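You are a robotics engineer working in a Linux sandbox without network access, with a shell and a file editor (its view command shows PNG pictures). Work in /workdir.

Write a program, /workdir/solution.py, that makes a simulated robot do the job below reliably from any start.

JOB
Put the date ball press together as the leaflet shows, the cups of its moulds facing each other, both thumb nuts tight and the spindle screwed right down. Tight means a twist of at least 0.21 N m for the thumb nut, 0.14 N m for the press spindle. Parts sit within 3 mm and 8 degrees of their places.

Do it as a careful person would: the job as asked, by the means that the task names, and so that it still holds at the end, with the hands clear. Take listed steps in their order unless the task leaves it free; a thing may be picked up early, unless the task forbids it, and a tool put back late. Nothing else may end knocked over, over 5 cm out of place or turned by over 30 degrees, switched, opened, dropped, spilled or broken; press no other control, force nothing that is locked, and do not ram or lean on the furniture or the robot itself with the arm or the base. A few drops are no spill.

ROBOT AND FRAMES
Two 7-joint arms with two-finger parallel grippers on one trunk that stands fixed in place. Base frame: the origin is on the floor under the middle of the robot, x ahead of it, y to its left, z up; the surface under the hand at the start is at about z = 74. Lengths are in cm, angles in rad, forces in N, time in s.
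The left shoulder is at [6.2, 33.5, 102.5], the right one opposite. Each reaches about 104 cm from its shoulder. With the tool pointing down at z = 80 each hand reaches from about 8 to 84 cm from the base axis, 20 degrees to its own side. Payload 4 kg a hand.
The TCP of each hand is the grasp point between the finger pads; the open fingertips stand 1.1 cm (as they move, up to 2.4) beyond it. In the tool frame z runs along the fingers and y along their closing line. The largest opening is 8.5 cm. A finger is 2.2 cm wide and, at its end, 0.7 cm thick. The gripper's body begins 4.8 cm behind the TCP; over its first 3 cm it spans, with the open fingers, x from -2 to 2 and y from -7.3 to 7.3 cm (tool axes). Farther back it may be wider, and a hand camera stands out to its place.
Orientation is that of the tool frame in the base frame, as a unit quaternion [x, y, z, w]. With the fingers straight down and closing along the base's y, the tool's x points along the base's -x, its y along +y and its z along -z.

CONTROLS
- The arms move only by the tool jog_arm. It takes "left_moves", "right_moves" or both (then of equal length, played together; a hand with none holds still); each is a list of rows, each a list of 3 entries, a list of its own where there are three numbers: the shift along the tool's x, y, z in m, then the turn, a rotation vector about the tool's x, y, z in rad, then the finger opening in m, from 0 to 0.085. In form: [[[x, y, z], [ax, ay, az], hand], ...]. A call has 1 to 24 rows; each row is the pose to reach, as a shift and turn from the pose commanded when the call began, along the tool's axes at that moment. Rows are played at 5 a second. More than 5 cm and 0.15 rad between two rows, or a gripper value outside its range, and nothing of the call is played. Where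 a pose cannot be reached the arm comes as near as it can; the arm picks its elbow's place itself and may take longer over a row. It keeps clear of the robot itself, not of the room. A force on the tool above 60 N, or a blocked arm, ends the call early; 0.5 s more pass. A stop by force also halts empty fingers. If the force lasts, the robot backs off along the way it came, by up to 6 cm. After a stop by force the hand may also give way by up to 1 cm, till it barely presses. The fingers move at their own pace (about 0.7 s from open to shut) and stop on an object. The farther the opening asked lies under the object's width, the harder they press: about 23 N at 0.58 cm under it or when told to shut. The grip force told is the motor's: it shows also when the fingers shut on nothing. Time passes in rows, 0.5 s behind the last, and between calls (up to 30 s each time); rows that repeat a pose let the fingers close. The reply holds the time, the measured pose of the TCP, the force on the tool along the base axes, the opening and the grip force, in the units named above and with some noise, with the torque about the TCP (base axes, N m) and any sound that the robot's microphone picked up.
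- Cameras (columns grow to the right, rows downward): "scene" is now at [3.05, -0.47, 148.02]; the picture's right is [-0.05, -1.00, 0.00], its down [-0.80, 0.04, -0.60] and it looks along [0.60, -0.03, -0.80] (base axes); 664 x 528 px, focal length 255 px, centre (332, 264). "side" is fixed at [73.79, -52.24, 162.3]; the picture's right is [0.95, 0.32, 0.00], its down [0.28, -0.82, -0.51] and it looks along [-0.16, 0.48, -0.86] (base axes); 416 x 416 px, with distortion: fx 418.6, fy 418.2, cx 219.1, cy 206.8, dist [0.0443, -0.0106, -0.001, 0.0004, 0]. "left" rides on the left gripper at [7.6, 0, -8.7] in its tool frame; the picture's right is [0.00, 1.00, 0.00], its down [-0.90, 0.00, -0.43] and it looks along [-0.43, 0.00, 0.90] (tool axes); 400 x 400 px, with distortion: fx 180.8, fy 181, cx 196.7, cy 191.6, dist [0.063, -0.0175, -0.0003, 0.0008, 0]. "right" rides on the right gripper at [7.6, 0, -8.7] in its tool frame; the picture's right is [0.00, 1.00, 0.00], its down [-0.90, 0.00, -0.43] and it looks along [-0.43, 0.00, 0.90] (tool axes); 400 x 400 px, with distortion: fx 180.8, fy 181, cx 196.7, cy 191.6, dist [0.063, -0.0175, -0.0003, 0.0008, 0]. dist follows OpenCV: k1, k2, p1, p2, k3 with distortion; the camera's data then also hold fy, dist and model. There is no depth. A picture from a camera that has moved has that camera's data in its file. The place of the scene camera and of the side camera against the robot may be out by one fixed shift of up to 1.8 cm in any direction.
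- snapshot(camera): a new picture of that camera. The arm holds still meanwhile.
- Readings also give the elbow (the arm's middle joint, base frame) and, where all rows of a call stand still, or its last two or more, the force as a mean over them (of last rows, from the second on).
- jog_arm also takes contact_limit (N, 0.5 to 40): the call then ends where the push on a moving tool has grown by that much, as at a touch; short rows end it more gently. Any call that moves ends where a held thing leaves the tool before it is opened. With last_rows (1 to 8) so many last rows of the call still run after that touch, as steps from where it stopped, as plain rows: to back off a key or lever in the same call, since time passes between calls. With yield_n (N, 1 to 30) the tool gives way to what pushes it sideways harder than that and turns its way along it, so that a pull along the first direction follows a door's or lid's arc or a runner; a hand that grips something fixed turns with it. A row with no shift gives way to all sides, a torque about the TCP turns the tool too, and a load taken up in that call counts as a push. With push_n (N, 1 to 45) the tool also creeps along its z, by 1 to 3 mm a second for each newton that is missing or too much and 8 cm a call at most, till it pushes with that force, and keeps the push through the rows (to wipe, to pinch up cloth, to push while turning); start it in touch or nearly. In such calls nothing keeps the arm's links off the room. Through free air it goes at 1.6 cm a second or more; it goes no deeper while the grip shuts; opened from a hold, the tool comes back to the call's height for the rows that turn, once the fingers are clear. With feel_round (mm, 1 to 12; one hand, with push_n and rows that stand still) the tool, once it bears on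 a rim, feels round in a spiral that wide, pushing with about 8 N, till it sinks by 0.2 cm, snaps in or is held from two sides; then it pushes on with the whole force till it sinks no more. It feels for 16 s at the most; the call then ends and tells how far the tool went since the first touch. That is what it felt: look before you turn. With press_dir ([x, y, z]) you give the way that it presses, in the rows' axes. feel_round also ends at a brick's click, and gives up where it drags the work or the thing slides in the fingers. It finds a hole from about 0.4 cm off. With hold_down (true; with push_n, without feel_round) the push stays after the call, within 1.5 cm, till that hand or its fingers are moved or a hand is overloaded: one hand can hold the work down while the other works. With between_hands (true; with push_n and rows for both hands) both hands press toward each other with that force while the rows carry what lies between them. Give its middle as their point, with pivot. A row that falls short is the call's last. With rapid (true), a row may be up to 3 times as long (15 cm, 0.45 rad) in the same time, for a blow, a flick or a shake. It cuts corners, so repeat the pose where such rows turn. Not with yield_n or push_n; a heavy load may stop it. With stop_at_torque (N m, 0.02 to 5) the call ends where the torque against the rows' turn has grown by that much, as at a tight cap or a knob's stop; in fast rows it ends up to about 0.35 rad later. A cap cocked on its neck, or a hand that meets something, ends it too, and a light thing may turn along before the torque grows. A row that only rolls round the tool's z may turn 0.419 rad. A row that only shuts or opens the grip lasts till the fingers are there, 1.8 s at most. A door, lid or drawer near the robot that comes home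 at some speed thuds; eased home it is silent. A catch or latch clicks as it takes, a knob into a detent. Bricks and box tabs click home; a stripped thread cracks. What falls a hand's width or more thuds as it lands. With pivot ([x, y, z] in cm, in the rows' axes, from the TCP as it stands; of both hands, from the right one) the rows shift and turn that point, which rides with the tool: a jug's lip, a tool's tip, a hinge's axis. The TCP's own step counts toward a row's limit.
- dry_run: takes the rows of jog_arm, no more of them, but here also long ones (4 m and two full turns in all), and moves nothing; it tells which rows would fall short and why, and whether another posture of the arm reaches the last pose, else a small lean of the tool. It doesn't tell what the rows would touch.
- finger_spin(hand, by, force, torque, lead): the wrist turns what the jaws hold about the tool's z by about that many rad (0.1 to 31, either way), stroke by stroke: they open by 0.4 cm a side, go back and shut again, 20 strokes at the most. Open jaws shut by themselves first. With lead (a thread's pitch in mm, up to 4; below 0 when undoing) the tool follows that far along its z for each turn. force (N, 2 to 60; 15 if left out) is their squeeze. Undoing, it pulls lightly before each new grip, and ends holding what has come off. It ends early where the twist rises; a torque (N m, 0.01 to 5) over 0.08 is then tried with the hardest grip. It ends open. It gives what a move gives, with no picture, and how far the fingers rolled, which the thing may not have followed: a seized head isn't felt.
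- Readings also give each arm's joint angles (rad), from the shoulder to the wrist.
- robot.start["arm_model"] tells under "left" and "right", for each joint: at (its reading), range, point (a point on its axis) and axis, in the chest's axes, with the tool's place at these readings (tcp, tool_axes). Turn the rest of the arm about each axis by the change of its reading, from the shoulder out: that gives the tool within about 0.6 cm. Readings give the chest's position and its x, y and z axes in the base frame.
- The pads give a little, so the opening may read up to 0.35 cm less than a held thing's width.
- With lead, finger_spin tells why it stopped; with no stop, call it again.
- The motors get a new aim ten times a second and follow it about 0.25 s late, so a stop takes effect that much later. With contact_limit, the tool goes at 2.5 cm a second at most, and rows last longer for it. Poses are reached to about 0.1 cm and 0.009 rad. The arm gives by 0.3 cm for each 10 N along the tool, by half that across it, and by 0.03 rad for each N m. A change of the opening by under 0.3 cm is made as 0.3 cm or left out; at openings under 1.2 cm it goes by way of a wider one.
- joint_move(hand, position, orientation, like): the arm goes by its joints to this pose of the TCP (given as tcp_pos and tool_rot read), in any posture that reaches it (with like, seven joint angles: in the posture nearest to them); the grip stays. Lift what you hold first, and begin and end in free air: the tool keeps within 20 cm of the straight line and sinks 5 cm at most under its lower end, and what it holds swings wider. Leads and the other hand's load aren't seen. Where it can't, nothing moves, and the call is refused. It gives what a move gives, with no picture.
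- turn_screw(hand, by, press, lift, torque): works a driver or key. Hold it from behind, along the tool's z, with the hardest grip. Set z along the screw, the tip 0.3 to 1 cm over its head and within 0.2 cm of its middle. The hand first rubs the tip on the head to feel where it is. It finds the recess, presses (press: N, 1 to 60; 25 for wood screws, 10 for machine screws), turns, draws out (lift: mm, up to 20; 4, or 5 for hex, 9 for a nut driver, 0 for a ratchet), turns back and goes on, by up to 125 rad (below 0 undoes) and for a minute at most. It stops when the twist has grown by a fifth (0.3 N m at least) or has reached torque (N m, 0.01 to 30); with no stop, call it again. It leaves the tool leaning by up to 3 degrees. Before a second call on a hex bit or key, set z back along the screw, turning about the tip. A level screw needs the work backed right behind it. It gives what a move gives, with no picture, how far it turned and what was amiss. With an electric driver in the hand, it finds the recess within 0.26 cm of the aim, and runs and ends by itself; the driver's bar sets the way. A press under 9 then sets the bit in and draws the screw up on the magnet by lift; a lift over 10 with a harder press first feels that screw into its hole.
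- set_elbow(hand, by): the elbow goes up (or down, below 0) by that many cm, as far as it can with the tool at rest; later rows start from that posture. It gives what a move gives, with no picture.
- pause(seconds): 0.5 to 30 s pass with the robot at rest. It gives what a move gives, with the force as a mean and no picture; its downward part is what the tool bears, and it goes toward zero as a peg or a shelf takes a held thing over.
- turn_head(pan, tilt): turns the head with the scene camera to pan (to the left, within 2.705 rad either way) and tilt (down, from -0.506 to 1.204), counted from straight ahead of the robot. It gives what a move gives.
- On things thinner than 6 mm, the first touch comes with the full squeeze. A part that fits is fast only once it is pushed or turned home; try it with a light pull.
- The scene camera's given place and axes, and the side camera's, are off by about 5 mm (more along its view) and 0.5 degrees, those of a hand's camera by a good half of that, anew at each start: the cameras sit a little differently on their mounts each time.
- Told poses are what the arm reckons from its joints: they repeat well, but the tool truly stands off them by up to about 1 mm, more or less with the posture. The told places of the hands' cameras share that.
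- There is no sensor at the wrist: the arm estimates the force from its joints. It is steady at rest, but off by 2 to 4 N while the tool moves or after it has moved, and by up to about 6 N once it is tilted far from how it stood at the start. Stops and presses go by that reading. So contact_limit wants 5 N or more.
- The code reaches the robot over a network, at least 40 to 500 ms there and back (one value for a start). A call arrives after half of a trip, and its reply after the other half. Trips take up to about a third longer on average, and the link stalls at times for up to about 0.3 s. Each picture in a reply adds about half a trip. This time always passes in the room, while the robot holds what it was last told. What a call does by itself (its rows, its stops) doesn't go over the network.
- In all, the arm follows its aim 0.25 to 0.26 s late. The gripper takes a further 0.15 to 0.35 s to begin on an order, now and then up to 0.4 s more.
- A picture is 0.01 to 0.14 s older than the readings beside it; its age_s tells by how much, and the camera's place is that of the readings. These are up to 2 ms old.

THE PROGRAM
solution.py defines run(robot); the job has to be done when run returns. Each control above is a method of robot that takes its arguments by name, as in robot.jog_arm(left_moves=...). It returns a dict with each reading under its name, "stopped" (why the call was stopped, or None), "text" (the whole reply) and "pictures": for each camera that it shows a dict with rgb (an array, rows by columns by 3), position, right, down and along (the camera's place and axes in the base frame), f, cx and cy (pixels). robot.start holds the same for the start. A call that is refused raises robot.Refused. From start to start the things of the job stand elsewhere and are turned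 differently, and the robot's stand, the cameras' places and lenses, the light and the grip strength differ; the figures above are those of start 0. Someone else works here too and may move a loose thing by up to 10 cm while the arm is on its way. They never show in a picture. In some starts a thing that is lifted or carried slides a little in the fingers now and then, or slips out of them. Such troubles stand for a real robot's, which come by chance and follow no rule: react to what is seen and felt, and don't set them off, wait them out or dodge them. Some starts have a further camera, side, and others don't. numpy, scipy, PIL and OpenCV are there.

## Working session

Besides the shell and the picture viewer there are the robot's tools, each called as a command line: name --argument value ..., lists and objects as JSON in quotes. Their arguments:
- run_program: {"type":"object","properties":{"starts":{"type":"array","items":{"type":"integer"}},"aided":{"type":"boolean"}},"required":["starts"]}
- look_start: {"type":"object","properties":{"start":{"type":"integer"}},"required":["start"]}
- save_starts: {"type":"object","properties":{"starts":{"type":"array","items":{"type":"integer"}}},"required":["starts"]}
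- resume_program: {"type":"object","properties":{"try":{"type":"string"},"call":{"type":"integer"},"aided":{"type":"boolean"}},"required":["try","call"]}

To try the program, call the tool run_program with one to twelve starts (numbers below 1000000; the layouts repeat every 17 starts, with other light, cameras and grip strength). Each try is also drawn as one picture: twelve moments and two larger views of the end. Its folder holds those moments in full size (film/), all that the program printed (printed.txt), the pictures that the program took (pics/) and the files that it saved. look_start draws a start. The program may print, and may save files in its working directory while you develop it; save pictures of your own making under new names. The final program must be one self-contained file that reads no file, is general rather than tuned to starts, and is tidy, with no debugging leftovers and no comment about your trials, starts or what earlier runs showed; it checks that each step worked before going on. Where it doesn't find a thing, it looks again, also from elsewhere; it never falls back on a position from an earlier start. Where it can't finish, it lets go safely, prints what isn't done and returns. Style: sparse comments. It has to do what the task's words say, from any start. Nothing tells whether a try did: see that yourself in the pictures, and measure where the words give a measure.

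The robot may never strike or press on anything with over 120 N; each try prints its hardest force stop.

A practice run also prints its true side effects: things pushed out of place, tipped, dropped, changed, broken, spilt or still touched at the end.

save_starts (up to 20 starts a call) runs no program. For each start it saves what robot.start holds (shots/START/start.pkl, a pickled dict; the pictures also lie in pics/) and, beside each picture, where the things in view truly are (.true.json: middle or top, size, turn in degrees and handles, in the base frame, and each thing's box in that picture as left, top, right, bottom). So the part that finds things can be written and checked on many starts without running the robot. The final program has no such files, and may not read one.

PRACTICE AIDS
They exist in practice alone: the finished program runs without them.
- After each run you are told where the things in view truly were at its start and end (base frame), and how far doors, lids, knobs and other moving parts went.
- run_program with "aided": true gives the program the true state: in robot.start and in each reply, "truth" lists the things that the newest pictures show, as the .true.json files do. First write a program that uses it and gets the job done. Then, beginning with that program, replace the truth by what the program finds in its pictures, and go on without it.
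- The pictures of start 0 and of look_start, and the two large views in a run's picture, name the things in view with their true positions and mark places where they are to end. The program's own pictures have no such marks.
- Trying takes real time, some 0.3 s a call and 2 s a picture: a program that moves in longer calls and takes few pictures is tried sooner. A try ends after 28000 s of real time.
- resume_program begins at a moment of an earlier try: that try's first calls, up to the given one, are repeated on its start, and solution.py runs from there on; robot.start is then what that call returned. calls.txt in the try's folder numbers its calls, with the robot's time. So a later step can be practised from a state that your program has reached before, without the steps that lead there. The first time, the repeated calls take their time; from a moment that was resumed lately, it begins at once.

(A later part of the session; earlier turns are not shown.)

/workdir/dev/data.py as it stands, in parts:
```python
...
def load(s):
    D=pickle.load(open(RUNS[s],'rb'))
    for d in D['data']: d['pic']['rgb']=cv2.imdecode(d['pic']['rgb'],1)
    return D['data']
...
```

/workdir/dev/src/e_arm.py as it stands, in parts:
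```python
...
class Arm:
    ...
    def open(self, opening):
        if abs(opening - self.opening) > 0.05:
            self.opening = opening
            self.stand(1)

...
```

```bash
cd /workdir; cat dev/src/d_scene.py
```

```text
# ---------------------------------------------------------------- the things on the table

PLATES = ("lower mould", "upper mould", "bar")
BOARDS = ("mould board", "peg board")
LOOSE = PLATES + ("spindle", "nut", "spring")
WORK_AREA = ((34, -58), (90, 58))


def spun(R, first, last, spacing):
    return [turn(rad(yaw) * UP) @ R for yaw in np.arange(first, last, spacing)]


def tipped(degrees, about=Y):
    return turn(rad(degrees) * about)


def square(half, spacing, heights=(0,)):
    return grid(steps(-half, half, spacing), steps(-half, half, spacing), heights)


def rests(kind, upset):
    """The ways a thing may lie, each at all its yaws; upset adds those that only a fall brings about."""
    if kind in BOARDS:
        return [spun(np.eye(3), -32, 33, 4)]
    if kind == "spindle":
        return [spun(np.eye(3), 0, 60, 20), spun(tipped(93), 0, 360, 12)] + [spun(tipped(180), 0, 60, 20)] * upset
    if kind in ("nut", "spring"):
        return [[np.eye(3)] + spun(tipped(90), 0, 180, 30)]
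    ways = [spun(np.eye(3), 0, 180, 5)]
    if upset and kind in PLATES:
        ways += [spun(tipped(90, X), 0, 360, 5), spun(tipped(180, X), 0, 180, 5)]
    return ways


def attitudes(kind, R):
    """Steady and leaning attitudes to try for a thing that looks like R from above."""
    if kind == "spring":
        return [np.eye(3)] + spun(tipped(90), 0, 180, 6), spun(tipped(30), 0, 360, 36) + spun(tipped(62), 0, 360, 24)
    if kind == "nut":
        leaning = [M for t in (18, 36, 54, 72, 115, 140, 162) for M in spun(tipped(t), 0, 360, 24 / np.sin(rad(t)))]
        return [np.eye(3), tipped(180)] + spun(tipped(90), 0, 360, 18), leaning
    if kind == "spindle":
        steady = [R @ turn(phase * UP) for phase in (0, 0.35, 0.7)]
        return steady, [turn(lean * np.cross(UP, R[:, 2])) @ M for lean in (-0.3, 0, 0.2) for M in steady]
    if kind in PLATES:
        return [R], [R @ tipped(roll, X) @ tipped(pitch) for roll, pitch in grid([-16, 0, 16], [-6, 0, 6])]
    return [R], []


class Thing:
    def __init__(self, kind, pose=Pose()):
        self.kind, self.pose, self.shape = kind, pose, SHAPES[kind]
        self.upset = False

    @property
    def solids(self):
        return moved(self.shape.solids, self.pose)

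    @property
    def points(self):
        return self.pose(self.shape.edges[:, :3])

    def resting(self, xy, R, floor):
        return Pose([*xy[:2], floor + self.shape.depth(R)], R)


class Scene:
    def __init__(self):
        self.things = []

    def all(self, *kinds):
        return [thing for thing in self.things if thing.kind in kinds]

    def others(self, *but):
        return [thing for thing in self.things if thing not in but]

    def solids(self, *but):
        return np.vstack([NOTHING] + [thing.solids for thing in self.others(*but)])

    def cover(self, *but):
        return grown(self.solids(*but), -0.1)

    def room(self, solids, *but):
        """How far some solids keep from the table and the boards, and how far from the other things."""
        points = corners(solids)
        low, high, gaps = points.min(0) - 3, points.max(0) + 3, [points[:, 2].min() - TABLE, 3.0]
        for thing in self.others(*but):
            theirs = thing.points
            if (theirs.min(0) < high).all() and (theirs.max(0) > low).all():
                theirs = theirs[((theirs > low) & (theirs < high)).all(1)]
                gap = min(distances(points, thing.solids).min(), distances(theirs, solids).min(initial=3))
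                gaps[thing.kind not in BOARDS] = min(gaps[thing.kind not in BOARDS], gap)
        return gaps

    def floors(self, point, *but):
        """The heights of the broad surfaces at and round a point."""
        solids, heights = self.solids(*but, *self.all("leaflet")), np.arange(TABLE + 0.05, TABLE + 13, 0.1)
        columns = grid(point[0] + 0.7 * np.arange(-1, 2), point[1] + 0.7 * np.arange(-1, 2), heights)
        inside = distances(columns, solids[solids[:, 15] == 0]).reshape(9, -1) < 0
        return set(np.round(np.where(inside, heights + 0.05, TABLE).max(1), 1))

    def candidates(self, thing, views, region, count, floor=TABLE + 0.5):
        """Scores and rough poses of what looks like the thing from above, likeliest first."""
        solids, found = self.solids(thing), []
        tops = corners(solids).reshape(len(solids), 18, 3)[..., 2].max(1, initial=0)
        for ways in rests(thing.kind, thing.upset):
            top = np.median(Overhead().outline(thing.shape, thing.resting([0, 0], ways[0], floor), NOTHING)[0][:, 2])
            plan = Plan(views, region, top, grown(solids[tops > floor + 0.9], 0.45))
            found += [(score, thing.resting(xy, R, floor)) for score, xy, R in plan.peaks(thing.shape, ways, count)]
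        return sorted(found, key=lambda f: -f[0])[:count]

    def fit(self, thing, pose, views):
        """The agreement and the exact pose of a thing that is about at this pose."""
        shape, cover = thing.shape, self.cover(thing)
        views = sorted(views, key=lambda v: v.eye.distance(pose) + 50 * ~v.shows(pose.p[None] + UP, NOTHING)[0])[:4]
        if thing.kind not in LOOSE:
            return settle(shape, [level(*pose.p[:2], TABLE, pose.yaw)], square(1.5, 0.25), views, cover, LEVEL)[0]
        floors = self.floors(pose.p, thing) if self.all(*BOARDS) else {TABLE, TABLE + 1}
        steady, leaning = attitudes(thing.kind, pose.R)
        guesses = [thing.resting(pose.p, R, floor) for R in steady for floor in floors]
        fits = settle(shape, guesses, square(1.5, 0.25), views, cover, LEVEL)
        guesses = [thing.resting(pose.p, R, min(floors)) for R in leaning]
        for quality, fitted in settle(shape, guesses, square(1.5, 0.25, (0, 0.5, 1)), views, cover, FREE):
            points = fitted(shape.edges[:, :3])
            propped = distances(points[points[:, 2] > points[:, 2].min() + 0.6], cover).min(initial=1) < 0.5
            likely = propped or thing.kind not in ("nut", "spring")
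            fits.append((quality * (0.92 - 0.1 * shape.coiled if likely else 0.7), fitted))
        return max(fits, key=lambda f: f[0])

    def search(self, thing, views, region, count=1, floor=TABLE + 0.5):
        """The best finds as agreement and pose, at least 2 cm apart."""
        rough, found = self.candidates(thing, views, region, count + 2, floor), []
        fits = [(score, *self.fit(thing, pose, views)) for score, pose in rough if score > 0.6 * rough[:count][-1][0]]
        for _, quality, pose in sorted(fits, key=lambda f: -f[0] ** (2 if thing.shape.coiled else 0.5) * f[1]):
            if all(pose.distance(other) > 2 for _, other in found):
                found.append((quality, pose))
        return found[:count]

    def take_stock(self, views):
        """Finds everything, the large things first, so that they explain their part of the pictures."""
        guesses = [level(x, y, TABLE, rad(yaw)) for x, y, yaw in grid(range(74, 95, 5), range(-25, 26, 5), (-7, 0, 7))]
        self.things = [Thing("leaflet", settle(SHAPES["leaflet"], guesses, square(2.5, 0.5), views, NOTHING, LEVEL)[0][1])]
        for kind, count in ("base", 1), ("upper mould", 1), ("lower mould", 1), ("bar", 1), ("spindle", 1), ("nut", 2):
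            self.things += [Thing(kind, pose) for _, pose in self.search(Thing(kind), views, WORK_AREA, count)]
        first, second = (self.search(Thing(kind), views, WORK_AREA, 3) for kind in BOARDS)
        pairs = [(p + q, a, b) for p, a in first for q, b in second if a.distance(b) > 17]
        if pairs:
            self.things += map(Thing, BOARDS, max(pairs, key=lambda pair: pair[0])[1:])
        self.things += [Thing("spring", pose) for _, pose in self.candidates(Thing("spring"), views, WORK_AREA, 2)]

    def refresh(self, views, but):
        """Corrects the poses of the large things that these views show."""
        for thing in self.others(but, *self.all(*LOOSE)):
            cover = self.cover(thing)
            if min(view.shows(thing.points, cover).mean() for view in views) > 0.3:
                quality, pose = self.fit(thing, thing.pose, views)
                if quality > 0.4:
                    thing.pose = pose
```

```bash
cd /workdir; cat dev/src/e_arm.py
```

```text
# ---------------------------------------------------------------- the arms

def flipped(q, first):
    """The same arm pose with three successive joints in their other solution."""
    q = np.array(q)
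    q[first:first + 3] = q[first] + np.pi, -q[first + 1], q[first + 2] + np.pi
    return q


class Chain:
    """Kinematics of one arm."""

    def __init__(self, model, chest):
        self.zero = np.array(model["at"])
        self.low, self.high = np.array(model["range"]).T
        self.points = chest(model["point"])
        self.axes = unit(np.array(model["axis"]) @ chest.R.T)
        self.tool = chest @ Pose(model["tcp"], Rotation.from_matrix(np.array(model["tool_axes"]).T).as_matrix())
        self.shoulder = self.points[1]
        self.hand_length = np.linalg.norm(self.points[5] - self.tool.p)
        self.span = np.linalg.norm(self.points[3] - self.shoulder) + np.linalg.norm(self.points[5] - self.points[3])

    def forward(self, q):
        """The tool's pose and the joints' points and axes."""
        turns = turn(self.axes * (q - self.zero)[:, None])
        R, p, points, axes = np.eye(3), np.zeros(3), [], []
        for point, axis, M in zip(self.points, self.axes, turns):
            points.append(R @ point + p)
            axes.append(R @ axis)
            R = R @ M
            p = points[-1] - R @ point
        return Pose(p, R) @ self.tool, np.array(points), np.array(axes)

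    def solve(self, pose, q, free=(0, 1, 2, 3, 4, 5, 6)):
        q, free, weight = np.array(q, float), list(free), np.array([1, 1, 1, 30, 30, 30]) / 30
        for _ in range(40):
            tool, points, axes = self.forward(q)
            error = tool.step_to(pose) * weight
            if np.abs(error).max() < 1e-3:
                return q
            J = (np.c_[np.cross(axes, tool.p - points), axes] * weight).T[:, free]
            step = J.T @ np.linalg.solve(J @ J.T + 1e-4 * np.eye(6), error)
            q[free] += step / max(1.0, np.abs(step).max() / 0.5)
        return None

    def margin(self, q):
        return float(np.minimum(q - self.low, self.high - q).min())

    def in_reach(self, pose):
        return 27 < np.linalg.norm(pose.p - pose.axis * self.hand_length - self.shoulder) < self.span - 0.9

    def follow(self, q, poses):
        """The least room that the joints keep while the tool goes straight through the poses."""
        room, at = self.margin(q), self.forward(q)[0]
        for pose in poses:
            step = at.step_to(pose)
            n = int(max(np.linalg.norm(step[:3]) / 6, np.linalg.norm(step[3:]) / 0.4)) + 1
            for i in range(1, n + 1):
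                q = self.solve(at.nudged(step * i / n), q)
                if q is None:
                    return -1.0
                room = min(room, self.margin(q))
            at = pose
        return room

    def postures(self, poses, near):
        """Joint angles with the elbow up for the first pose from which the others can be reached, best first."""
        if not all(map(self.in_reach, poses)):
            return []
        wrist = poses[0].p - poses[0].axis * self.hand_length - self.shoulder
        swing = np.arctan2(wrist[1], wrist[0]) * self.axes[0, 2]
        found = []
        for swivel in (-0.6, -1.1, -0.1):
            q = self.solve(poses[0], [swing + 0.3, 0.7, swivel, 1.4, 0.4, 1.0, near[6]], (0, 1, 3, 4, 5, 6))
            if q is None or q[1] < 0:
                continue
            variants = [q, flipped(q, 4)]
            if near[1] < 0:
                variants += [flipped(v, 0) for v in variants]
            for v in variants:
                v = (v + np.pi) % (2 * np.pi) - np.pi
                room = self.follow(v, poses[1:]) if self.margin(v) > 0.1 and abs(v[4]) < 2.3 else 0.0
                if room > 0.1:
                    merit = min(room, 0.35) * 8 - abs(swivel + 0.6) - 0.2 * np.abs(v - near).sum() - 5 * (v[1] < 0)
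                    found.append((merit, room, v))
            if near[1] > 0 and any(f[1] > 0.35 for f in found):
                break
        return [f[2] for f in sorted(found, key=lambda f: -f[0])]


class Link:
    """Passes calls to the robot and keeps the latest readings."""

    def __init__(self, robot):
        self.robot, self.readings = robot, dict(robot.start)

    def __call__(self, control, **arguments):
        try:
            reply = getattr(self.robot, control)(**arguments)
        except self.robot.Refused as refusal:
            raise Trouble(f"{control} was refused: {refusal}") from refusal
        self.readings.update(reply)
        return reply


WIDTHS = {"lower mould": 5.0, "upper mould": 5.0, "bar": 3.0, "spindle": 4.4, "nut": 2.8, "spring": 1.8}
CRUISE = 93.0


class Arm:
    def __init__(self, link, side, scene):
        self.link, self.side, self.scene, self.sign = link, side, scene, 1 if side == "left" else -1
        chest = Pose(link.readings["chest position"], np.array(link.readings["chest axes"]).T)
        self.chain, self.camera = Chain(link.readings["arm_model"][side], chest), Camera()
        self.opening = 8.5
        self.load, self.hold, self.held_gap = None, None, 0.0

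    def reading(self, name):
        return self.link.readings[f"{self.side}_{name}"]

    @property
    def pose(self):
        return Pose(self.reading("tcp_pos"), Rotation.from_quat(self.reading("tool_rot")).as_matrix())

    @property
    def gap(self):
        return self.reading("finger_gap")

    @property
    def joints(self):
        return np.array(self.reading("joint angles"))

    @property
    def carried(self):
        return self.pose @ self.hold

    def body(self, pose):
        solids = hand_solids(round(max(self.gap, self.opening), 1))
        return moved(np.vstack([solids, moved(self.load.shape.solids, self.hold)]) if self.load else solids, pose)

    def act(self, control, **arguments):
        """Makes a call and notices if the load has got away."""
        reply = self.link(control, **arguments)
        if self.load and self.opening == 0 and ("left the tool" in (reply["stopped"] or "") or self.gap < 0.5 * self.held_gap):
            thing = self.let_go()
            thing.pose, thing.upset = thing.resting(thing.pose.p, thing.pose.R, TABLE), True
            raise Trouble(f"the {thing.kind} slipped out of the fingers")
        return reply

    def jog(self, shifts, **options):
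        """Plays shifts and turns, given along the base axes."""
        R = self.pose.R
        rows = [[(s[:3] @ R / 100).tolist(), (s[3:] @ R).tolist(), self.opening / 100] for s in np.asarray(shifts, float)]
        return self.act("jog_arm", **{f"{self.side}_moves": rows}, **options)

    def stand(self, rows=2, **options):
        return self.jog(np.zeros((rows, 6)), **options)

    def glide(self, goal, stride=3.5, limit=None):
        """Goes straight to a pose; with a limit (N) it stops at a touch, and tells so."""
        step = self.pose.step_to(goal)
        n = min(int(max(np.linalg.norm(step[:3]) / stride, np.linalg.norm(step[3:]) / 0.13)) + 1, 22)
        shares = np.minimum(np.arange(1, n + 3) / n, 1)
        stopped = self.jog(shares[:, None] * step, **({"contact_limit": limit} if limit else {}))["stopped"]
        if stopped and not limit:
            raise Trouble(f"the {self.side} arm was stopped: {stopped}")
        rest = self.pose.step_to(goal)
        if not stopped and (np.linalg.norm(rest[:3]) > 1.5 or np.linalg.norm(rest[3:]) > 0.1):
            raise Trouble(f"the {self.side} arm fell short")
        return bool(stopped)

    def adjust(self, goal):
        for _ in range(3):
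            if np.abs(self.pose.step_to(goal) * [1, 1, 0.3, 8, 8, 8]).max() > 0.04:
                self.glide(goal, 1.0)

    def way_up(self, pose, margin=0.0):
        """Poses that lead from this one to where the hand and its load pass over everything."""
        rise = max(CRUISE + margin - corners(self.body(pose))[:, 2].min(), 0)
        straight = max((h for h in np.linspace(0, rise, 9) if self.chain.in_reach(pose + (h + 1) * UP)), default=0)
        top, inward = pose + rise * UP, unit((self.chain.shoulder - pose.p) * [1, 1, 0])
        for _ in range(25):
            if top.p[0] > 70 - 2 * margin or not self.chain.in_reach(top + 3 * UP) and top.p[0] > 40:
                top += inward
        return [pose + straight * UP, top]

    def is_clear(self, goal):
        start = self.pose
        step = start.step_to(goal)
        n = int(np.linalg.norm(step[:3]) / 2 + np.linalg.norm(step[3:]) / 0.15) + 2
        rooms = [min(self.scene.room(self.body(start.nudged(step * share)))) for share in np.linspace(0, 1, n)]
        return min(rooms) > min(2.0, rooms[0] - 0.1, rooms[-1] - 0.1)

    def follow(self, route):
        for pose, after in zip(route, route[1:] + [None]):
            if after is None or self.pose.distance(pose) > 0.5 < pose.distance(after):
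                self.glide(pose)

    def travel(self, goal, *then):
        """Goes through free air to a pose, in a posture from which the later poses can be reached."""
        over = self.way_up(self.pose) + self.way_up(goal)[::-1] + [goal]
        for route in [[goal]] * self.is_clear(goal) + [over]:
            if self.joints[1] > 0 and self.chain.follow(self.joints, route + list(then)) > 0.15:
                return self.follow(route)
        top, *down = self.way_up(goal, 4.0)[::-1] + [goal]
        postures = self.chain.postures([top, *down, *then], self.joints)
        if not postures:
            raise Trouble(f"no posture of the {self.side} arm gets there")
        self.follow(self.way_up(self.pose, 4.0))
        stopped = self.act("joint_move", hand=self.side, position=top.p.tolist(), like=postures[0].tolist(),
                           orientation=Rotation.from_matrix(top.R).as_quat().tolist())["stopped"]
        if stopped:
            raise Trouble(f"the {self.side} arm was stopped: {stopped}")
        self.follow(down)

    def can_go(self, goal, *then):
        return bool(self.chain.postures(self.way_up(goal, 4.0)[::-1] + [goal, *then], self.joints))

    def park(self):
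        spot = Pose([36, 42 * self.sign, 102], pointing_down(rad(60) * self.sign))
        if self.pose.distance(spot) > 3:
            self.travel(spot)

    def open(self, opening):
        if abs(opening - self.opening) > 0.05:
            self.opening = opening
            self.stand(1)

    def shut(self):
        self.opening = 0.0
        self.stand(3)
        return self.gap

    def take(self, thing):
        """Notes that the fingers have the thing, which the pads have centred and squared."""
        hold = self.pose.inverse @ thing.pose
        if thing.kind in PLATES:
            normal = max(np.vstack([hold.R.T, -hold.R.T]), key=lambda axis: axis[1])
        else:
            normal = Y - hold.axis * hold.axis[1]
        self.load, self.held_gap = thing, self.gap
        self.hold = Pose(hold.p * [1, 0, 1], turn_between(normal, Y) @ hold.R)
        self.scene.things.remove(thing)

    def let_go(self):
        thing, self.load = self.load, None
        thing.pose = self.carried
        self.scene.things.append(thing)
        return thing

    def look(self):
        """A picture; with a load, its pose in the hand is measured anew."""
        view = View(self.link("snapshot", camera=self.side)["pictures"][self.side], self.camera, self.pose, self.gap)
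        if self.load:
            self.measure_hold(view)
            view.hand = np.vstack([view.hand, grown(moved(self.load.shape.solids, self.carried), 0.25)])
        return view

    def measure_hold(self, view):
        tool, shape, kind = view.tool, self.load.shape, self.load.kind
        pitches = range(-16, 17, 4) if shape.coiled else (-20, -10, -5, 0, 5, 10, 20)
        phases = (0, 0.35, 0.7) if kind == "spindle" else (0,)
        guesses = [tool @ Pose(self.hold.p, tipped(pitch) @ self.hold.R @ turn(phase * UP)) for pitch in pitches for phase in phases]
        shifts = grid(steps(-0.9, 0.9, 0.2), [0], [-0.2, 0, 0.2, 0.4]) @ tool.R.T
        stiffness = trust([0.5, 0.03, 0.05, 0.002, 0.1, 0.004], tool.R)
        quality, pose = settle(shape, guesses, shifts, [view], NOTHING, stiffness)[0]
        if quality < 0.15:
            raise Trouble(f"the {kind} is not seen in the hand as it should be")
        self.hold = tool.inverse @ pose

    def aim_at(self, target, distance, sideways=0.0, yaw=None, pitch=0.0):
        """Goes where the camera has the target in the free half of its picture, and looks."""
        away = target - self.chain.shoulder
        yaw = np.arctan2(away[1], away[0]) + self.sign * 0.4 if yaw is None else yaw
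        for farther, lean in sorted(grid([0, 2, 4, 7, 11], range(0, 51, 10)), key=lambda o: o[0] + o[1] / 6):
            R = pointing_down(yaw, pitch - rad(lean))
            pose = Pose(target - R @ (np.array([7.6, sideways, -8.7]) + unit([-0.22, 0, 1]) * (distance + farther)), R)
            if self.chain.in_reach(pose + 2 * UP) and min(self.scene.room(self.body(pose))) > 2.5 and self.can_go(pose):
                self.travel(pose)
                return self.look()
        raise Trouble(f"the {self.side} camera cannot be brought there")
```

View /workdir/start0/pics/000_scene.png

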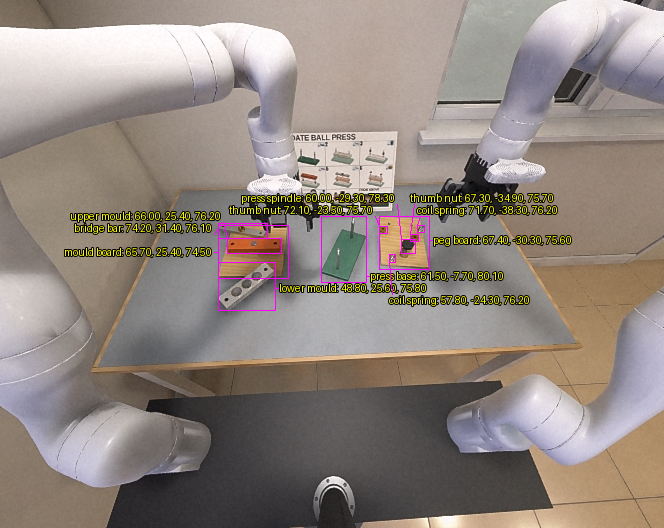

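```bash
cd /workdir; cat dev/lib.py dev/data.py dev/g1.py dev/t5.py dev/t6.py; ls runs runs/021_start34; cat shots/0/pics/000_scene.true.json | head -c 3000
```

```text
import glob,sys,time
exec(''.join(open(f).read() for f in sorted(glob.glob('/workdir/dev/src/[a-d]_*.py'))))
from data import *
np.set_printoptions(precision=2,suppress=True,linewidth=160)
KIND={'press base':'base','lower mould':'lower mould','upper mould':'upper mould','bridge bar':'bar','coil spring':'spring','thumb nut':'nut','press spindle':'spindle','peg board':'peg board','mould board':'mould board','leaflet':'leaflet'}
CENTRE={'base':[0,0,6.15],'upper mould':[0,0,.15],'bar':[0,0,.5],'nut':[0,0,-.25],'spindle':[0,0,-2.6],'peg board':[0,0,1.6],'mould board':[0,0,.5],'leaflet':[9.65,0,13.25]}
def centre(kind,pose): return pose(CENTRE.get(kind,[0,0,0]))
def flat_pose(o):
    k=KIND[o['name']]; yaw=rad(o['yaw'])
    if k in('peg board','mould board','leaflet'): yaw=(yaw+np.pi)%np.pi-np.pi/2
    P=level(0,0,0,yaw); P.p=np.array(o['centre'])-P(CENTRE.get(k,[0,0,0])); return P
def views_of(data):
    cams={'left':Camera(),'right':Camera()}
    for d in data:
        s=d['side']; r=d['read']
        d['view']=View(d['pic'],cams[s],Pose(r[s+'_tcp_pos'],Rotation.from_quat(r[s+'_tool_rot']).as_matrix()),r[s+'_finger_gap'])
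    return cams
def draw(view,items,cover=NOTHING,at=None,r=60,size=400,text=''):
    if at is None: c=(view.size-1)/2; r=200
    else: c=view.project(np.array(at,float))
    k=size/(2*r); M=np.float32([[k,0,size/2-k*c[0]],[0,k,size/2-k*c[1]]])
    im=cv2.warpAffine(view.rgb,M,(size,size),flags=cv2.INTER_CUBIC)
    for shape,pose in items:
        _,uv,n,w=view.outline(shape,pose,cover)
        for p,ww in zip(uv,w):
            q=M@np.r_[p,1]; cv2.circle(im,(int(round(q[0])),int(round(q[1]))),1,(255,0,0) if ww>.45 else (0,0,255),-1)
    cv2.putText(im,text,(3,13),0,.45,(255,255,0),1); return im
import pickle,glob,cv2,numpy as np
RUNS={int(f.split('start')[1].split('/')[0]):f for f in sorted(glob.glob('/workdir/runs/02[012]_start*/data.pkl'))}
def load(s):
    D=pickle.load(open(RUNS[s],'rb'))
    for d in D['data']: d['pic']['rgb']=cv2.imdecode(d['pic']['rgb'],1)
    return D['data']
def things(data,upto='pulled'):
    out=[]
    for d in data:
        if d['tag']==upto: break
        for o in d['truth']:
            if not any(x['name']==o['name'] and np.linalg.norm(np.subtract(x['centre'],o['centre']))<1 for x in out): out.append(o)
    return out
def sheet(ims,cols,out='/workdir/tmp/m.png'):
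    h=max(i.shape[0] for i in ims);w=max(i.shape[1] for i in ims)
    W=np.zeros((h*((len(ims)+cols-1)//cols),w*cols,3),np.uint8)
    for k,i in enumerate(ims): W[k//cols*h:k//cols*h+i.shape[0],k%cols*w:k%cols*w+i.shape[1]]=i
    cv2.imwrite(out,W[...,::-1])
import time
def aiming(target,yaw,pitch,dist,side=0):
    R=pointing_down(yaw,pitch)
    return Pose(np.array(target)-R@(np.array([7.6,side,-8.7])+unit([-.22,0,1])*dist),R)
def run(robot):
    h=H(robot); A={s:Arm0(h,s) for s in('left','right')}; data=[]; t00=time.time()
    tr={}
    def shot(s,tag):
        h.call('jog_arm',**{s+'_moves':[[[0,0,0],[0,0,0],h.gap[s]]]})
        r=h.call('snapshot',camera=s); h.log.clear(); p=dict(r['pictures'][s])
        p['rgb']=cv2.imencode('.png',p['rgb'])[1]
        data.append(dict(tag=tag,side=s,pic=p,read={k:v for k,v in h.last.items() if k.startswith(s)},truth=r['truth']))
        return r['truth']
    def go(s,pose,*then):
        if A[s].q()[1]>0 and A[s].chain.follow(A[s].q(),[pose,*then])>.15: h.go(s,pose.p,pose.R)
        else: A[s].travel(pose,*then)
    def up(s,z=98):
        p,R=h.pose(s)
        if p[2]<z-1:
            sh=A[s].chain.shoulder; d=unit((sh-p)*[1,1,0])
            h.go(s,p+d*4*(np.linalg.norm((sh-p)[:2])>60)+UP*(z-p[2]))
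    things=[]
    def note(T):
        for o in T:
            things[:]=[x for x in things if not(x['name']==o['name'] and (x['name'] not in('coil spring','thumb nut') or np.linalg.norm(np.subtract(x['centre'],o['centre']))<1))]+[o]
    note(robot.start['truth'])
    park={'left':Pose([36,42,102],pointing_down(rad(60))),'right':Pose([36,-42,102],pointing_down(rad(-60)))}
    go('right',park['right'])
    for s,g in(('left',1),('right',-1)):
        for x,y,pt,yw in((48,34,0,20),(67,38,-8,20),(66,18,-8,0),(50,10,0,0)):
            go(s,Pose([x,g*y,101],pointing_down(g*rad(yw),rad(pt)))); note(shot(s,'survey'))
        for o in sorted(things,key=lambda o:o['centre'][0]):
            if o['name'] in('leaflet','mould board') or (o['centre'][1]>5)!=(s=='left') and o['name']!='press base': continue
            c=np.array(o['centre']); big=o['size'][0]>10
            if o['name']=='peg board': c=c+7.5*heading(rad(o['yaw']-90 if np.sin(rad(o['yaw']))<0 else o['yaw']+90))
            if o['name']=='press base': c[2]=80
            d=(c-A[s].chain.shoulder); yaw=np.arctan2(d[1],d[0])+g*rad(20)
            for side in(-6,6):
                for pt in(0,-10,-20,-30,-40):
                    P=aiming(c,yaw,rad(pt),24 if big else 22.5,side)
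                    P.p[2]=max(P.p[2],89.5)
                    if A[s].chain.in_reach(P+UP*3): break
                try: go(s,P); shot(s,o['name'])
                except Trouble as e: print('skip',o['name'],e)
        up(s); go(s,park[s])
    B=[o for o in things if o['name']=='press base'][0]; c=np.array(B['centre']); e=heading(rad(B['yaw']))
    lane=np.mean([o['centre'][1]+(-11 if o['name']=='mould board' else 8.5) for o in things if 'board' in o['name']])
    post=min((c+7.8*e,c-7.8*e),key=lambda p:p[0]); post[2]=82.3
    s='left' if post[1]>0 else 'right'; R=pointing_down(np.arctan2(post[1]-lane,post[0]-40)+rad(90 if s=='left' else -90)); h.gap[s]=.045
    go(s,Pose(post+UP*12,R),Pose(post,R)); shot(s,'post'); h.go(s,post,R); grip(h,s,0.)
    goal=np.array([40,lane,82.3]); n=int(np.linalg.norm(goal-post)/2)+1
    rep(h.go(s,goal,R,step=1.5),s)
    grip(h,s,.045); h.go(s,goal+UP*14,R)
    h.gap[s]=.085
    B2=[o for o in shot(s,'pulled') if o['name']=='press base'][0]; print('PULL',B['centre'],B['yaw'],'post',post,'->',goal,B2['centre'],B2['yaw'],B2['tilt'])
    c=np.array(B2['centre']); c[2]=80
    go(s,park[s])
    for s,g in(('left',1),('right',-1)):
        for yaw,pt,side,dist in((0,0,0,26),(10,15,5,24),(60,12,5,24),(90,-12,0,24),(120,0,-5,28),(180,12,0,24),(180,-12,-5,26),(240,0,5,26)):
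            try:
                P=aiming(c,rad(yaw)*g,rad(pt),dist,side); P.p[2]=max(P.p[2],91.5)
                go(s,P); shot(s,'calib')
            except Trouble as e: print('skip calib',e)
        up(s); go(s,park[s])
    pickle.dump(dict(data=data,arm_model=robot.start['arm_model']),open('data.pkl','wb')); print('real',time.time()-t00,len(data))
    print('PULL',B['centre'],B['yaw'],'post',post,'->',goal,B2['centre'],B2['yaw'],B2['tilt'])
from lib import *
import pickle
def err(kind,pose,T):
    tr=min((o for o in T if KIND[o['name']]==kind),key=lambda o:np.linalg.norm(centre(kind,pose)-o['centre']))
    return centre(kind,pose)-tr['centre'],tr
for s in [int(a) for a in sys.argv[1:]] or RUNS:
    D=load(s); cams=views_of(D); T=things(D); V=[d['view'] for d in D if d['tag']=='survey']; t=time.time()
    sc=Scene(); sc.survey(V); out='%d survey '%s+' '.join('%s%.1f'%(th.kind[:2],e) for th in sc.things if (e:=np.linalg.norm(err(th.kind,th.pose,T)[0]))>1)+' n%d t%.0f'%(len(sc.things),time.time()-t)
    B=[o for d in D if d['tag']=='calib' for o in d['truth'] if o['name']=='press base'][0]
    for side in cams:
        W=[d['view'] for d in D if d['tag']=='calib' and d['side']==side]
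        if W: calibrate(SHAPES['base'],flat_pose(B),W,NOTHING,np.array([3,3,.05,.002,.002,.6]))
    for th in sc.things:
        if not th.shape.coiled and th.kind!='nut': th.pose=refine(th.shape,th.pose,V,sc.cover(th),LEVEL if th.pose.tilt<.01 else FREE)
    out+=' after '+' '.join('%s%.1f'%(th.kind[:2],e) for th in sc.things if (e:=np.linalg.norm(err(th.kind,th.pose,T)[0]))>.35)
    pickle.dump(([(th.kind,th.pose.p,th.pose.R) for th in sc.things],{k:(c.mount.p,c.mount.R) for k,c in cams.items()}),open('../tmp/scene%d.pkl'%s,'wb'))
    print(out)
from lib import *
import pickle
def err(kind,pose,T):
    tr=min((o for o in T if KIND[o['name']]==kind),key=lambda o:np.linalg.norm(centre(kind,pose)-o['centre']))
    return centre(kind,pose)-tr['centre'],tr
kinds=sys.argv[1].split(','); ims=[]; E=[]
for s in [int(a) for a in sys.argv[2:]] or RUNS:
    D=load(s); cams=views_of(D); T=things(D); th,mounts=pickle.load(open('../tmp/scene%d.pkl'%s,'rb'))
    for k in cams: cams[k].mount=Pose(*mounts[k])
    sc=Scene(); sc.things=[Thing(k,Pose(p,R)) for k,p,R in th]; out=''; t=time.time()
    for thing in sc.things:
        if thing.kind not in kinds: continue
        W=[d for d in D if KIND.get(d['tag'])==thing.kind]
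        pairs=[[W[i]['view'],W[i+1]['view']] for i in range(0,len(W)-1,2)]
        if not pairs: continue
        V=min(pairs,key=lambda p:np.linalg.norm(np.mean([v.project(thing.pose.p) for v in p],0)-[197,148]))
        c=thing.pose.p[:2]; F=sc.search(thing.kind,V,(c-13,c+13),1,thing)
        if not F: out+=' | none'; continue
        a,P=F[0]; e,tr=err(thing.kind,P,T); dt=np.degrees(P.tilt)-tr['tilt']
        if thing.kind=='spring': dt=min(np.degrees(P.tilt),180-np.degrees(P.tilt))-tr['tilt']
        if thing.kind=='spring' and tr['tilt']: dt=np.degrees(np.arccos(abs(P.axis@heading(rad(tr['yaw']+90)))))
        out+=' | %s a%.2f %s t%d%+.0f'%(thing.kind[:3],a,e,tr['tilt'],dt); E.append(np.r_[e,dt])
        ims+=[draw(v,[(thing.shape,P)],sc.cover(thing),at=centre(thing.kind,P),r={'nut':22,'spring':22,'spindle':45}.get(thing.kind,100),size=150,text='%d t%d%+.0f'%(s,tr['tilt'],dt)) for v in V]
    print(s,out,round(time.time()-t))
print(np.mean(E,0),np.std(E,0)); sheet(ims,10,'/workdir/tmp/%s.png'%kinds[0][:3])
runs:
002_start4
003_start4
004_start4
005_start4
006_start4
007_start4
008_start4
009_start4
010_start4
011_start4
012_start4
013_start4
014_start4
015_start4
016_start4
017_start4
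018_start4
019_start21
019_start22
020_start21
020_start30
021_start34
021_start35
021_start36
021_start37
021_start39
021_start40
021_start41
021_start44
021_start45
021_start47
021_start48
021_start50

runs/021_start34:
calls.txt
data.pkl
film
film.png
pics
printed.txt
solution.py
{"time_s": 0.0, "things": [{"name": "press base", "centre": [61.5, -7.7, 80.1], "size": [22.0, 10.0, 12.3], "yaw": 156.0, "tilt": 0, "foot_top_z": [74.0, 86.3], "box": [321, 216, 366, 282]}, {"name": "lower mould", "centre": [48.8, 25.6, 75.8], "size": [18.8, 5.0, 2.2], "yaw": -47.0, "tilt": 5, "foot_top_z": [74.0, 77.5], "box": [218, 262, 275, 310]}, {"name": "upper mould", "centre": [66.0, 25.4, 76.2], "size": [18.8, 5.0, 2.5], "yaw": -92.0, "tilt": 0, "foot_top_z": [75.0, 77.5], "box": [227, 238, 281, 253]}, {"name": "bridge bar", "centre": [74.2, 31.4, 76.1], "size": [18.8, 3.0, 2.2], "yaw": -106.0, "tilt": 0, "foot_top_z": [75.0, 77.2], "box": [218, 223, 267, 238]}, {"name": "coil spring", "centre": [57.8, -24.3, 76.2], "size": [1.9, 1.8, 2.4], "yaw": -5.0, "tilt": 0, "foot_top_z": [75.0, 77.4], "box": [389, 254, 395, 262]}, {"name": "coil spring", "centre": [71.7, -38.3, 76.2], "size": [1.9, 1.8, 2.4], "yaw": -29.0, "tilt": 0, "foot_top_z": [75.0, 77.4], "box": [417, 225, 424, 232]}, {"name": "thumb nut", "centre": [72.1, -23.5, 75.7], "size": [2.8, 2.8, 1.5], "yaw": -24.0, "tilt": 0, "foot_top_z": [75.0, 76.5], "box": [379, 226, 387, 233]}, {"name": "thumb nut", "centre": [67.3, -34.9, 75.7], "size": [2.8, 2.8, 1.5], "yaw": 83.0, "tilt": 0, "foot_top_z": [75.0, 76.5], "box": [410, 234, 418, 241]}, {"name": "press spindle", "centre": [60.0, -29.3, 78.3], "size": [4.6, 4.6, 6.6], "yaw": 83.0, "tilt": 0, "foot_top_z": [75.0, 81.6], "box": [401, 239, 415, 253]}, {"name": "peg board", "centre":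 [67.4, -30.3, 75.6], "size": [17.0, 25.0, 3.2], "yaw": -97.0, "tilt": 0, "foot_top_z": [74.0, 77.2], "box": [379, 216, 429, 269]}, {"name": "mould board", "centre": [65.7, 25.4, 74.5], "size": [22.0, 25.0, 1.0], "yaw": -92.0, "tilt": 0, "foot_top_z": [74.0, 75.0], "box": [218, 225, 288, 278]}]}
```

```bash
cd /workdir; python3 - <<'E'
import json,glob,numpy as np
for s in range(17):
    T=[]
    for f in sorted(glob.glob(f'shots/{s}/pics/*.true.json')):
        for o in json.load(open(f))['things']:
            if not any(x['name']==o['name'] and np.linalg.norm(np.subtract(x['centre'],o['centre']))<.5 for x in T): T.append(o)
    ab={'press base':'B','lower mould':'L','upper mould':'U','bridge bar':'R','coil spring':'s','thumb nut':'n','press spindle':'P','peg board':'pb','mould board':'mb','leaflet':'lf'}
    print(s,' '.join('%s(%.0f,%.0f,%.1f%s%s)'%(ab[o['name']],*o['centre'],' y%d'%o['yaw'] if ab[o['name']] in 'BLUR' or (o['tilt']>30) else '',' t%d'%o['tilt'] if o['tilt'] else '') for o in sorted(T,key=lambda o:list(ab).index(o['name']))))
E
cat runs/021_start34/calls.txt | tail -3; python3 - <<'E'
import pickle
d=pickle.load(open('/workdir/shots/0/start.pkl','rb'))
print(d.keys()); print(d['arm_model']['left']['range'])
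E
```

```text
0 B(62,-8,80.1 y156) L(49,26,75.8 y-47 t5) U(66,25,76.2 y-92) R(74,31,76.1 y-106) s(58,-24,76.2) s(72,-38,76.2) n(72,-24,75.7) n(67,-35,75.7) P(60,-29,78.3) pb(67,-30,75.6) mb(66,25,74.5)
1 B(68,5,80.1 y-177) L(48,34,75.9 y180 t5) U(63,33,76.2 y79) R(77,36,75.9 y-126 t7) s(74,-24,76.2) s(79,-20,74.9 y88 t90) n(67,-14,75.7) n(63,-19,75.7) P(54,-15,77.5 y140 t95) pb(64,-18,75.6) mb(62,32,74.5)
2 B(68,2,80.1 y-140) L(46,29,75.6 y-113 t5) U(64,28,76.2 y-89) R(58,27,76.1 y96) s(72,-15,75.2) s(69,-27,76.2) n(68,-20,75.7) n(64,-26,75.7) P(58,-23,78.3) pb(65,-24,75.6) mb(63,28,74.5)
3 B(60,0,80.1 y111) L(42,25,75.8 y156 t4) U(60,26,76.2 y-88) R(74,34,75.8 y-120 t7) s(74,-21,74.9 y90 t90) s(66,-33,75.2) n(63,-15,75.3 y-101 t54) n(56,-26,75.7) P(48,-23,77.5 y-10 t95) pb(60,-24,75.6) mb(59,26,74.5) lf(88,0,87.3)
4 B(63,-5,80.1 y74) L(50,25,75.8 y-9 t5) U(66,24,76.2 y-98) R(78,16,75.8 y-94 t19) s(51,-26,75.2) s(76,-32,76.2) n(60,-23,75.7) n(65,-38,74.9 t18) P(57,-29,78.3) pb(64,-29,75.6) mb(66,24,74.5)
5 B(67,5,80.1 y15) L(56,35,76.1 y-107) U(65,32,76.2 y-107) R(76,37,76.1 y100) s(60,-7,76.2) s(49,-16,74.9 y90 t90) n(63,-12,75.7) n(65,-18,75.7) P(57,-14,78.3) pb(64,-14,75.6) mb(64,32,74.5)
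6 B(59,0,80.1 y169) L(47,24,76.1 y118) U(60,26,76.2 y-88) R(73,32,76.0 y130 t7) s(61,-18,76.2) s(74,-23,74.9 y-83 t90) n(52,-21,75.7) n(63,-26,75.7) P(45,-26,76.5 y-118 t95) pb(59,-25,75.6) mb(59,26,74.5)
7 B(69,9,80.1 y-176) L(49,30,75.9 y166 t5) U(64,30,76.2 y-88) R(71,36,76.1 y-78) s(75,-26,75.2) s(70,-18,76.2) n(66,-13,75.7) n(66,-27,74.9 t18) P(55,-20,77.5 y60 t95) pb(64,-18,75.6) mb(64,29,74.5)
8 B(57,11,80.1 y-56) L(45,44,75.8 y15 t4) U(62,40,76.2 y-101) R(72,48,76.1 y-82) s(64,-15,76.2) s(72,-18,76.2) n(59,-11,75.7) n(63,-20,75.7) P(48,-15,77.5 y-146 t95) pb(60,-13,75.6) mb(61,40,74.5)
9 B(69,5,80.1 y91) L(50,33,75.9 y-140 t5) U(65,35,76.2 y-78) R(73,36,76.1 y-78) s(76,-18,76.2) s(61,-15,76.2) n(68,-15,75.7) n(66,-24,75.7) P(55,-19,77.4 y34 t95) pb(64,-18,75.6) mb(65,35,74.5)
10 B(62,-0,80.1 y-99) L(43,28,75.8 y-17 t4) U(60,29,76.2 y-94) R(74,20,75.5 y80 t20) s(44,-24,74.9 y-89 t90) s(67,-25,76.2) n(62,-19,75.7) n(61,-34,74.9 t16) P(59,-24,77.5 y40 t95) pb(60,-24,75.6) mb(60,29,74.5)
11 B(63,2,80.1 y-151) L(44,29,75.6 y93 t13) U(60,29,76.2 y-82) R(72,29,76.1 y-115) s(73,-25,75.2) s(68,-35,74.9 y171 t90) n(65,-18,75.7) n(64,-26,75.7) P(46,-21,77.5 y82 t95) pb(60,-22,75.6) mb(60,29,74.5)
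12 B(64,-5,80.1 y4) L(48,27,75.7 y82 t8) U(63,21,76.2 y-110) R(75,27,76.1 y77) s(73,-32,76.2) s(77,-37,74.9 y-101 t90) n(66,-26,75.7) n(66,-38,75.7) P(53,-30,77.5 y23 t95) pb(64,-31,75.6) mb(63,22,74.5) lf(94,-18,87.3)
13 B(67,-14,80.1 y-20) L(53,24,75.1 y94) U(73,18,76.2 y85) R(78,20,76.1 y-93) s(83,-35,75.2) s(71,-34,76.2) n(70,-29,75.7) n(70,-38,75.7) P(58,-32,77.5 y142 t95) pb(70,-34,75.6)
14 B(61,-4,80.1 y177) L(50,22,76.1 y-93) U(57,20,76.2 y-97) R(70,20,76.1 y-53) s(44,-24,74.9 y-89 t90) s(69,-29,76.2) n(62,-20,75.2 y-57 t51) n(62,-34,75.7) P(52,-29,78.3) pb(60,-29,75.6) mb(59,22,74.5)
15 B(64,6,80.1 y176) L(46,31,76.0 y151 t5) U(60,30,76.2 y-99) R(68,28,76.1 y-99) s(70,-23,76.2) s(75,-19,74.9 y-91 t90) n(63,-20,75.7) n(62,-33,74.9 t16) P(52,-23,78.3) pb(59,-23,75.6) mb(59,30,74.5) lf(88,-1,87.3)
16 B(65,-4,80.1 y72) L(50,21,75.9 y73 t9) U(64,22,76.2 y-90) R(78,23,75.8 y-97 t15) s(74,-40,74.9 y-177 t90) s(77,-21,76.2) n(66,-26,75.7) n(68,-39,75.3 y-8 t90) P(57,-28,78.3) pb(65,-29,75.6) mb(64,22,74.5)
153 235.7 s snapshot
154 237.1 s jog_arm
155 249.3 s joint_move
dict_keys(['stopped', 'text', 'time', 'left_tcp_pos', 'left_tool_rot', 'left_ft_force', 'left_moment', 'left_finger_gap', 'left_gripper_force', 'left_joint angles', 'left_elbow', 'right_tcp_pos', 'right_tool_rot', 'right_ft_force', 'right_moment', 'right_finger_gap', 'right_gripper_force', 'right_joint angles', 'right_elbow', 'chest position', 'chest axes', 'head pan, tilt', 'pictures', 'arm_model'])
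[[-3.05433, 3.05433], [-2.19911, 2.19911], [-3.05433, 3.05433], [0.03491, 2.53073], [-3.05433, 3.05433], [-2.04204, 2.04204], [-3.05433, 3.05433]]
```

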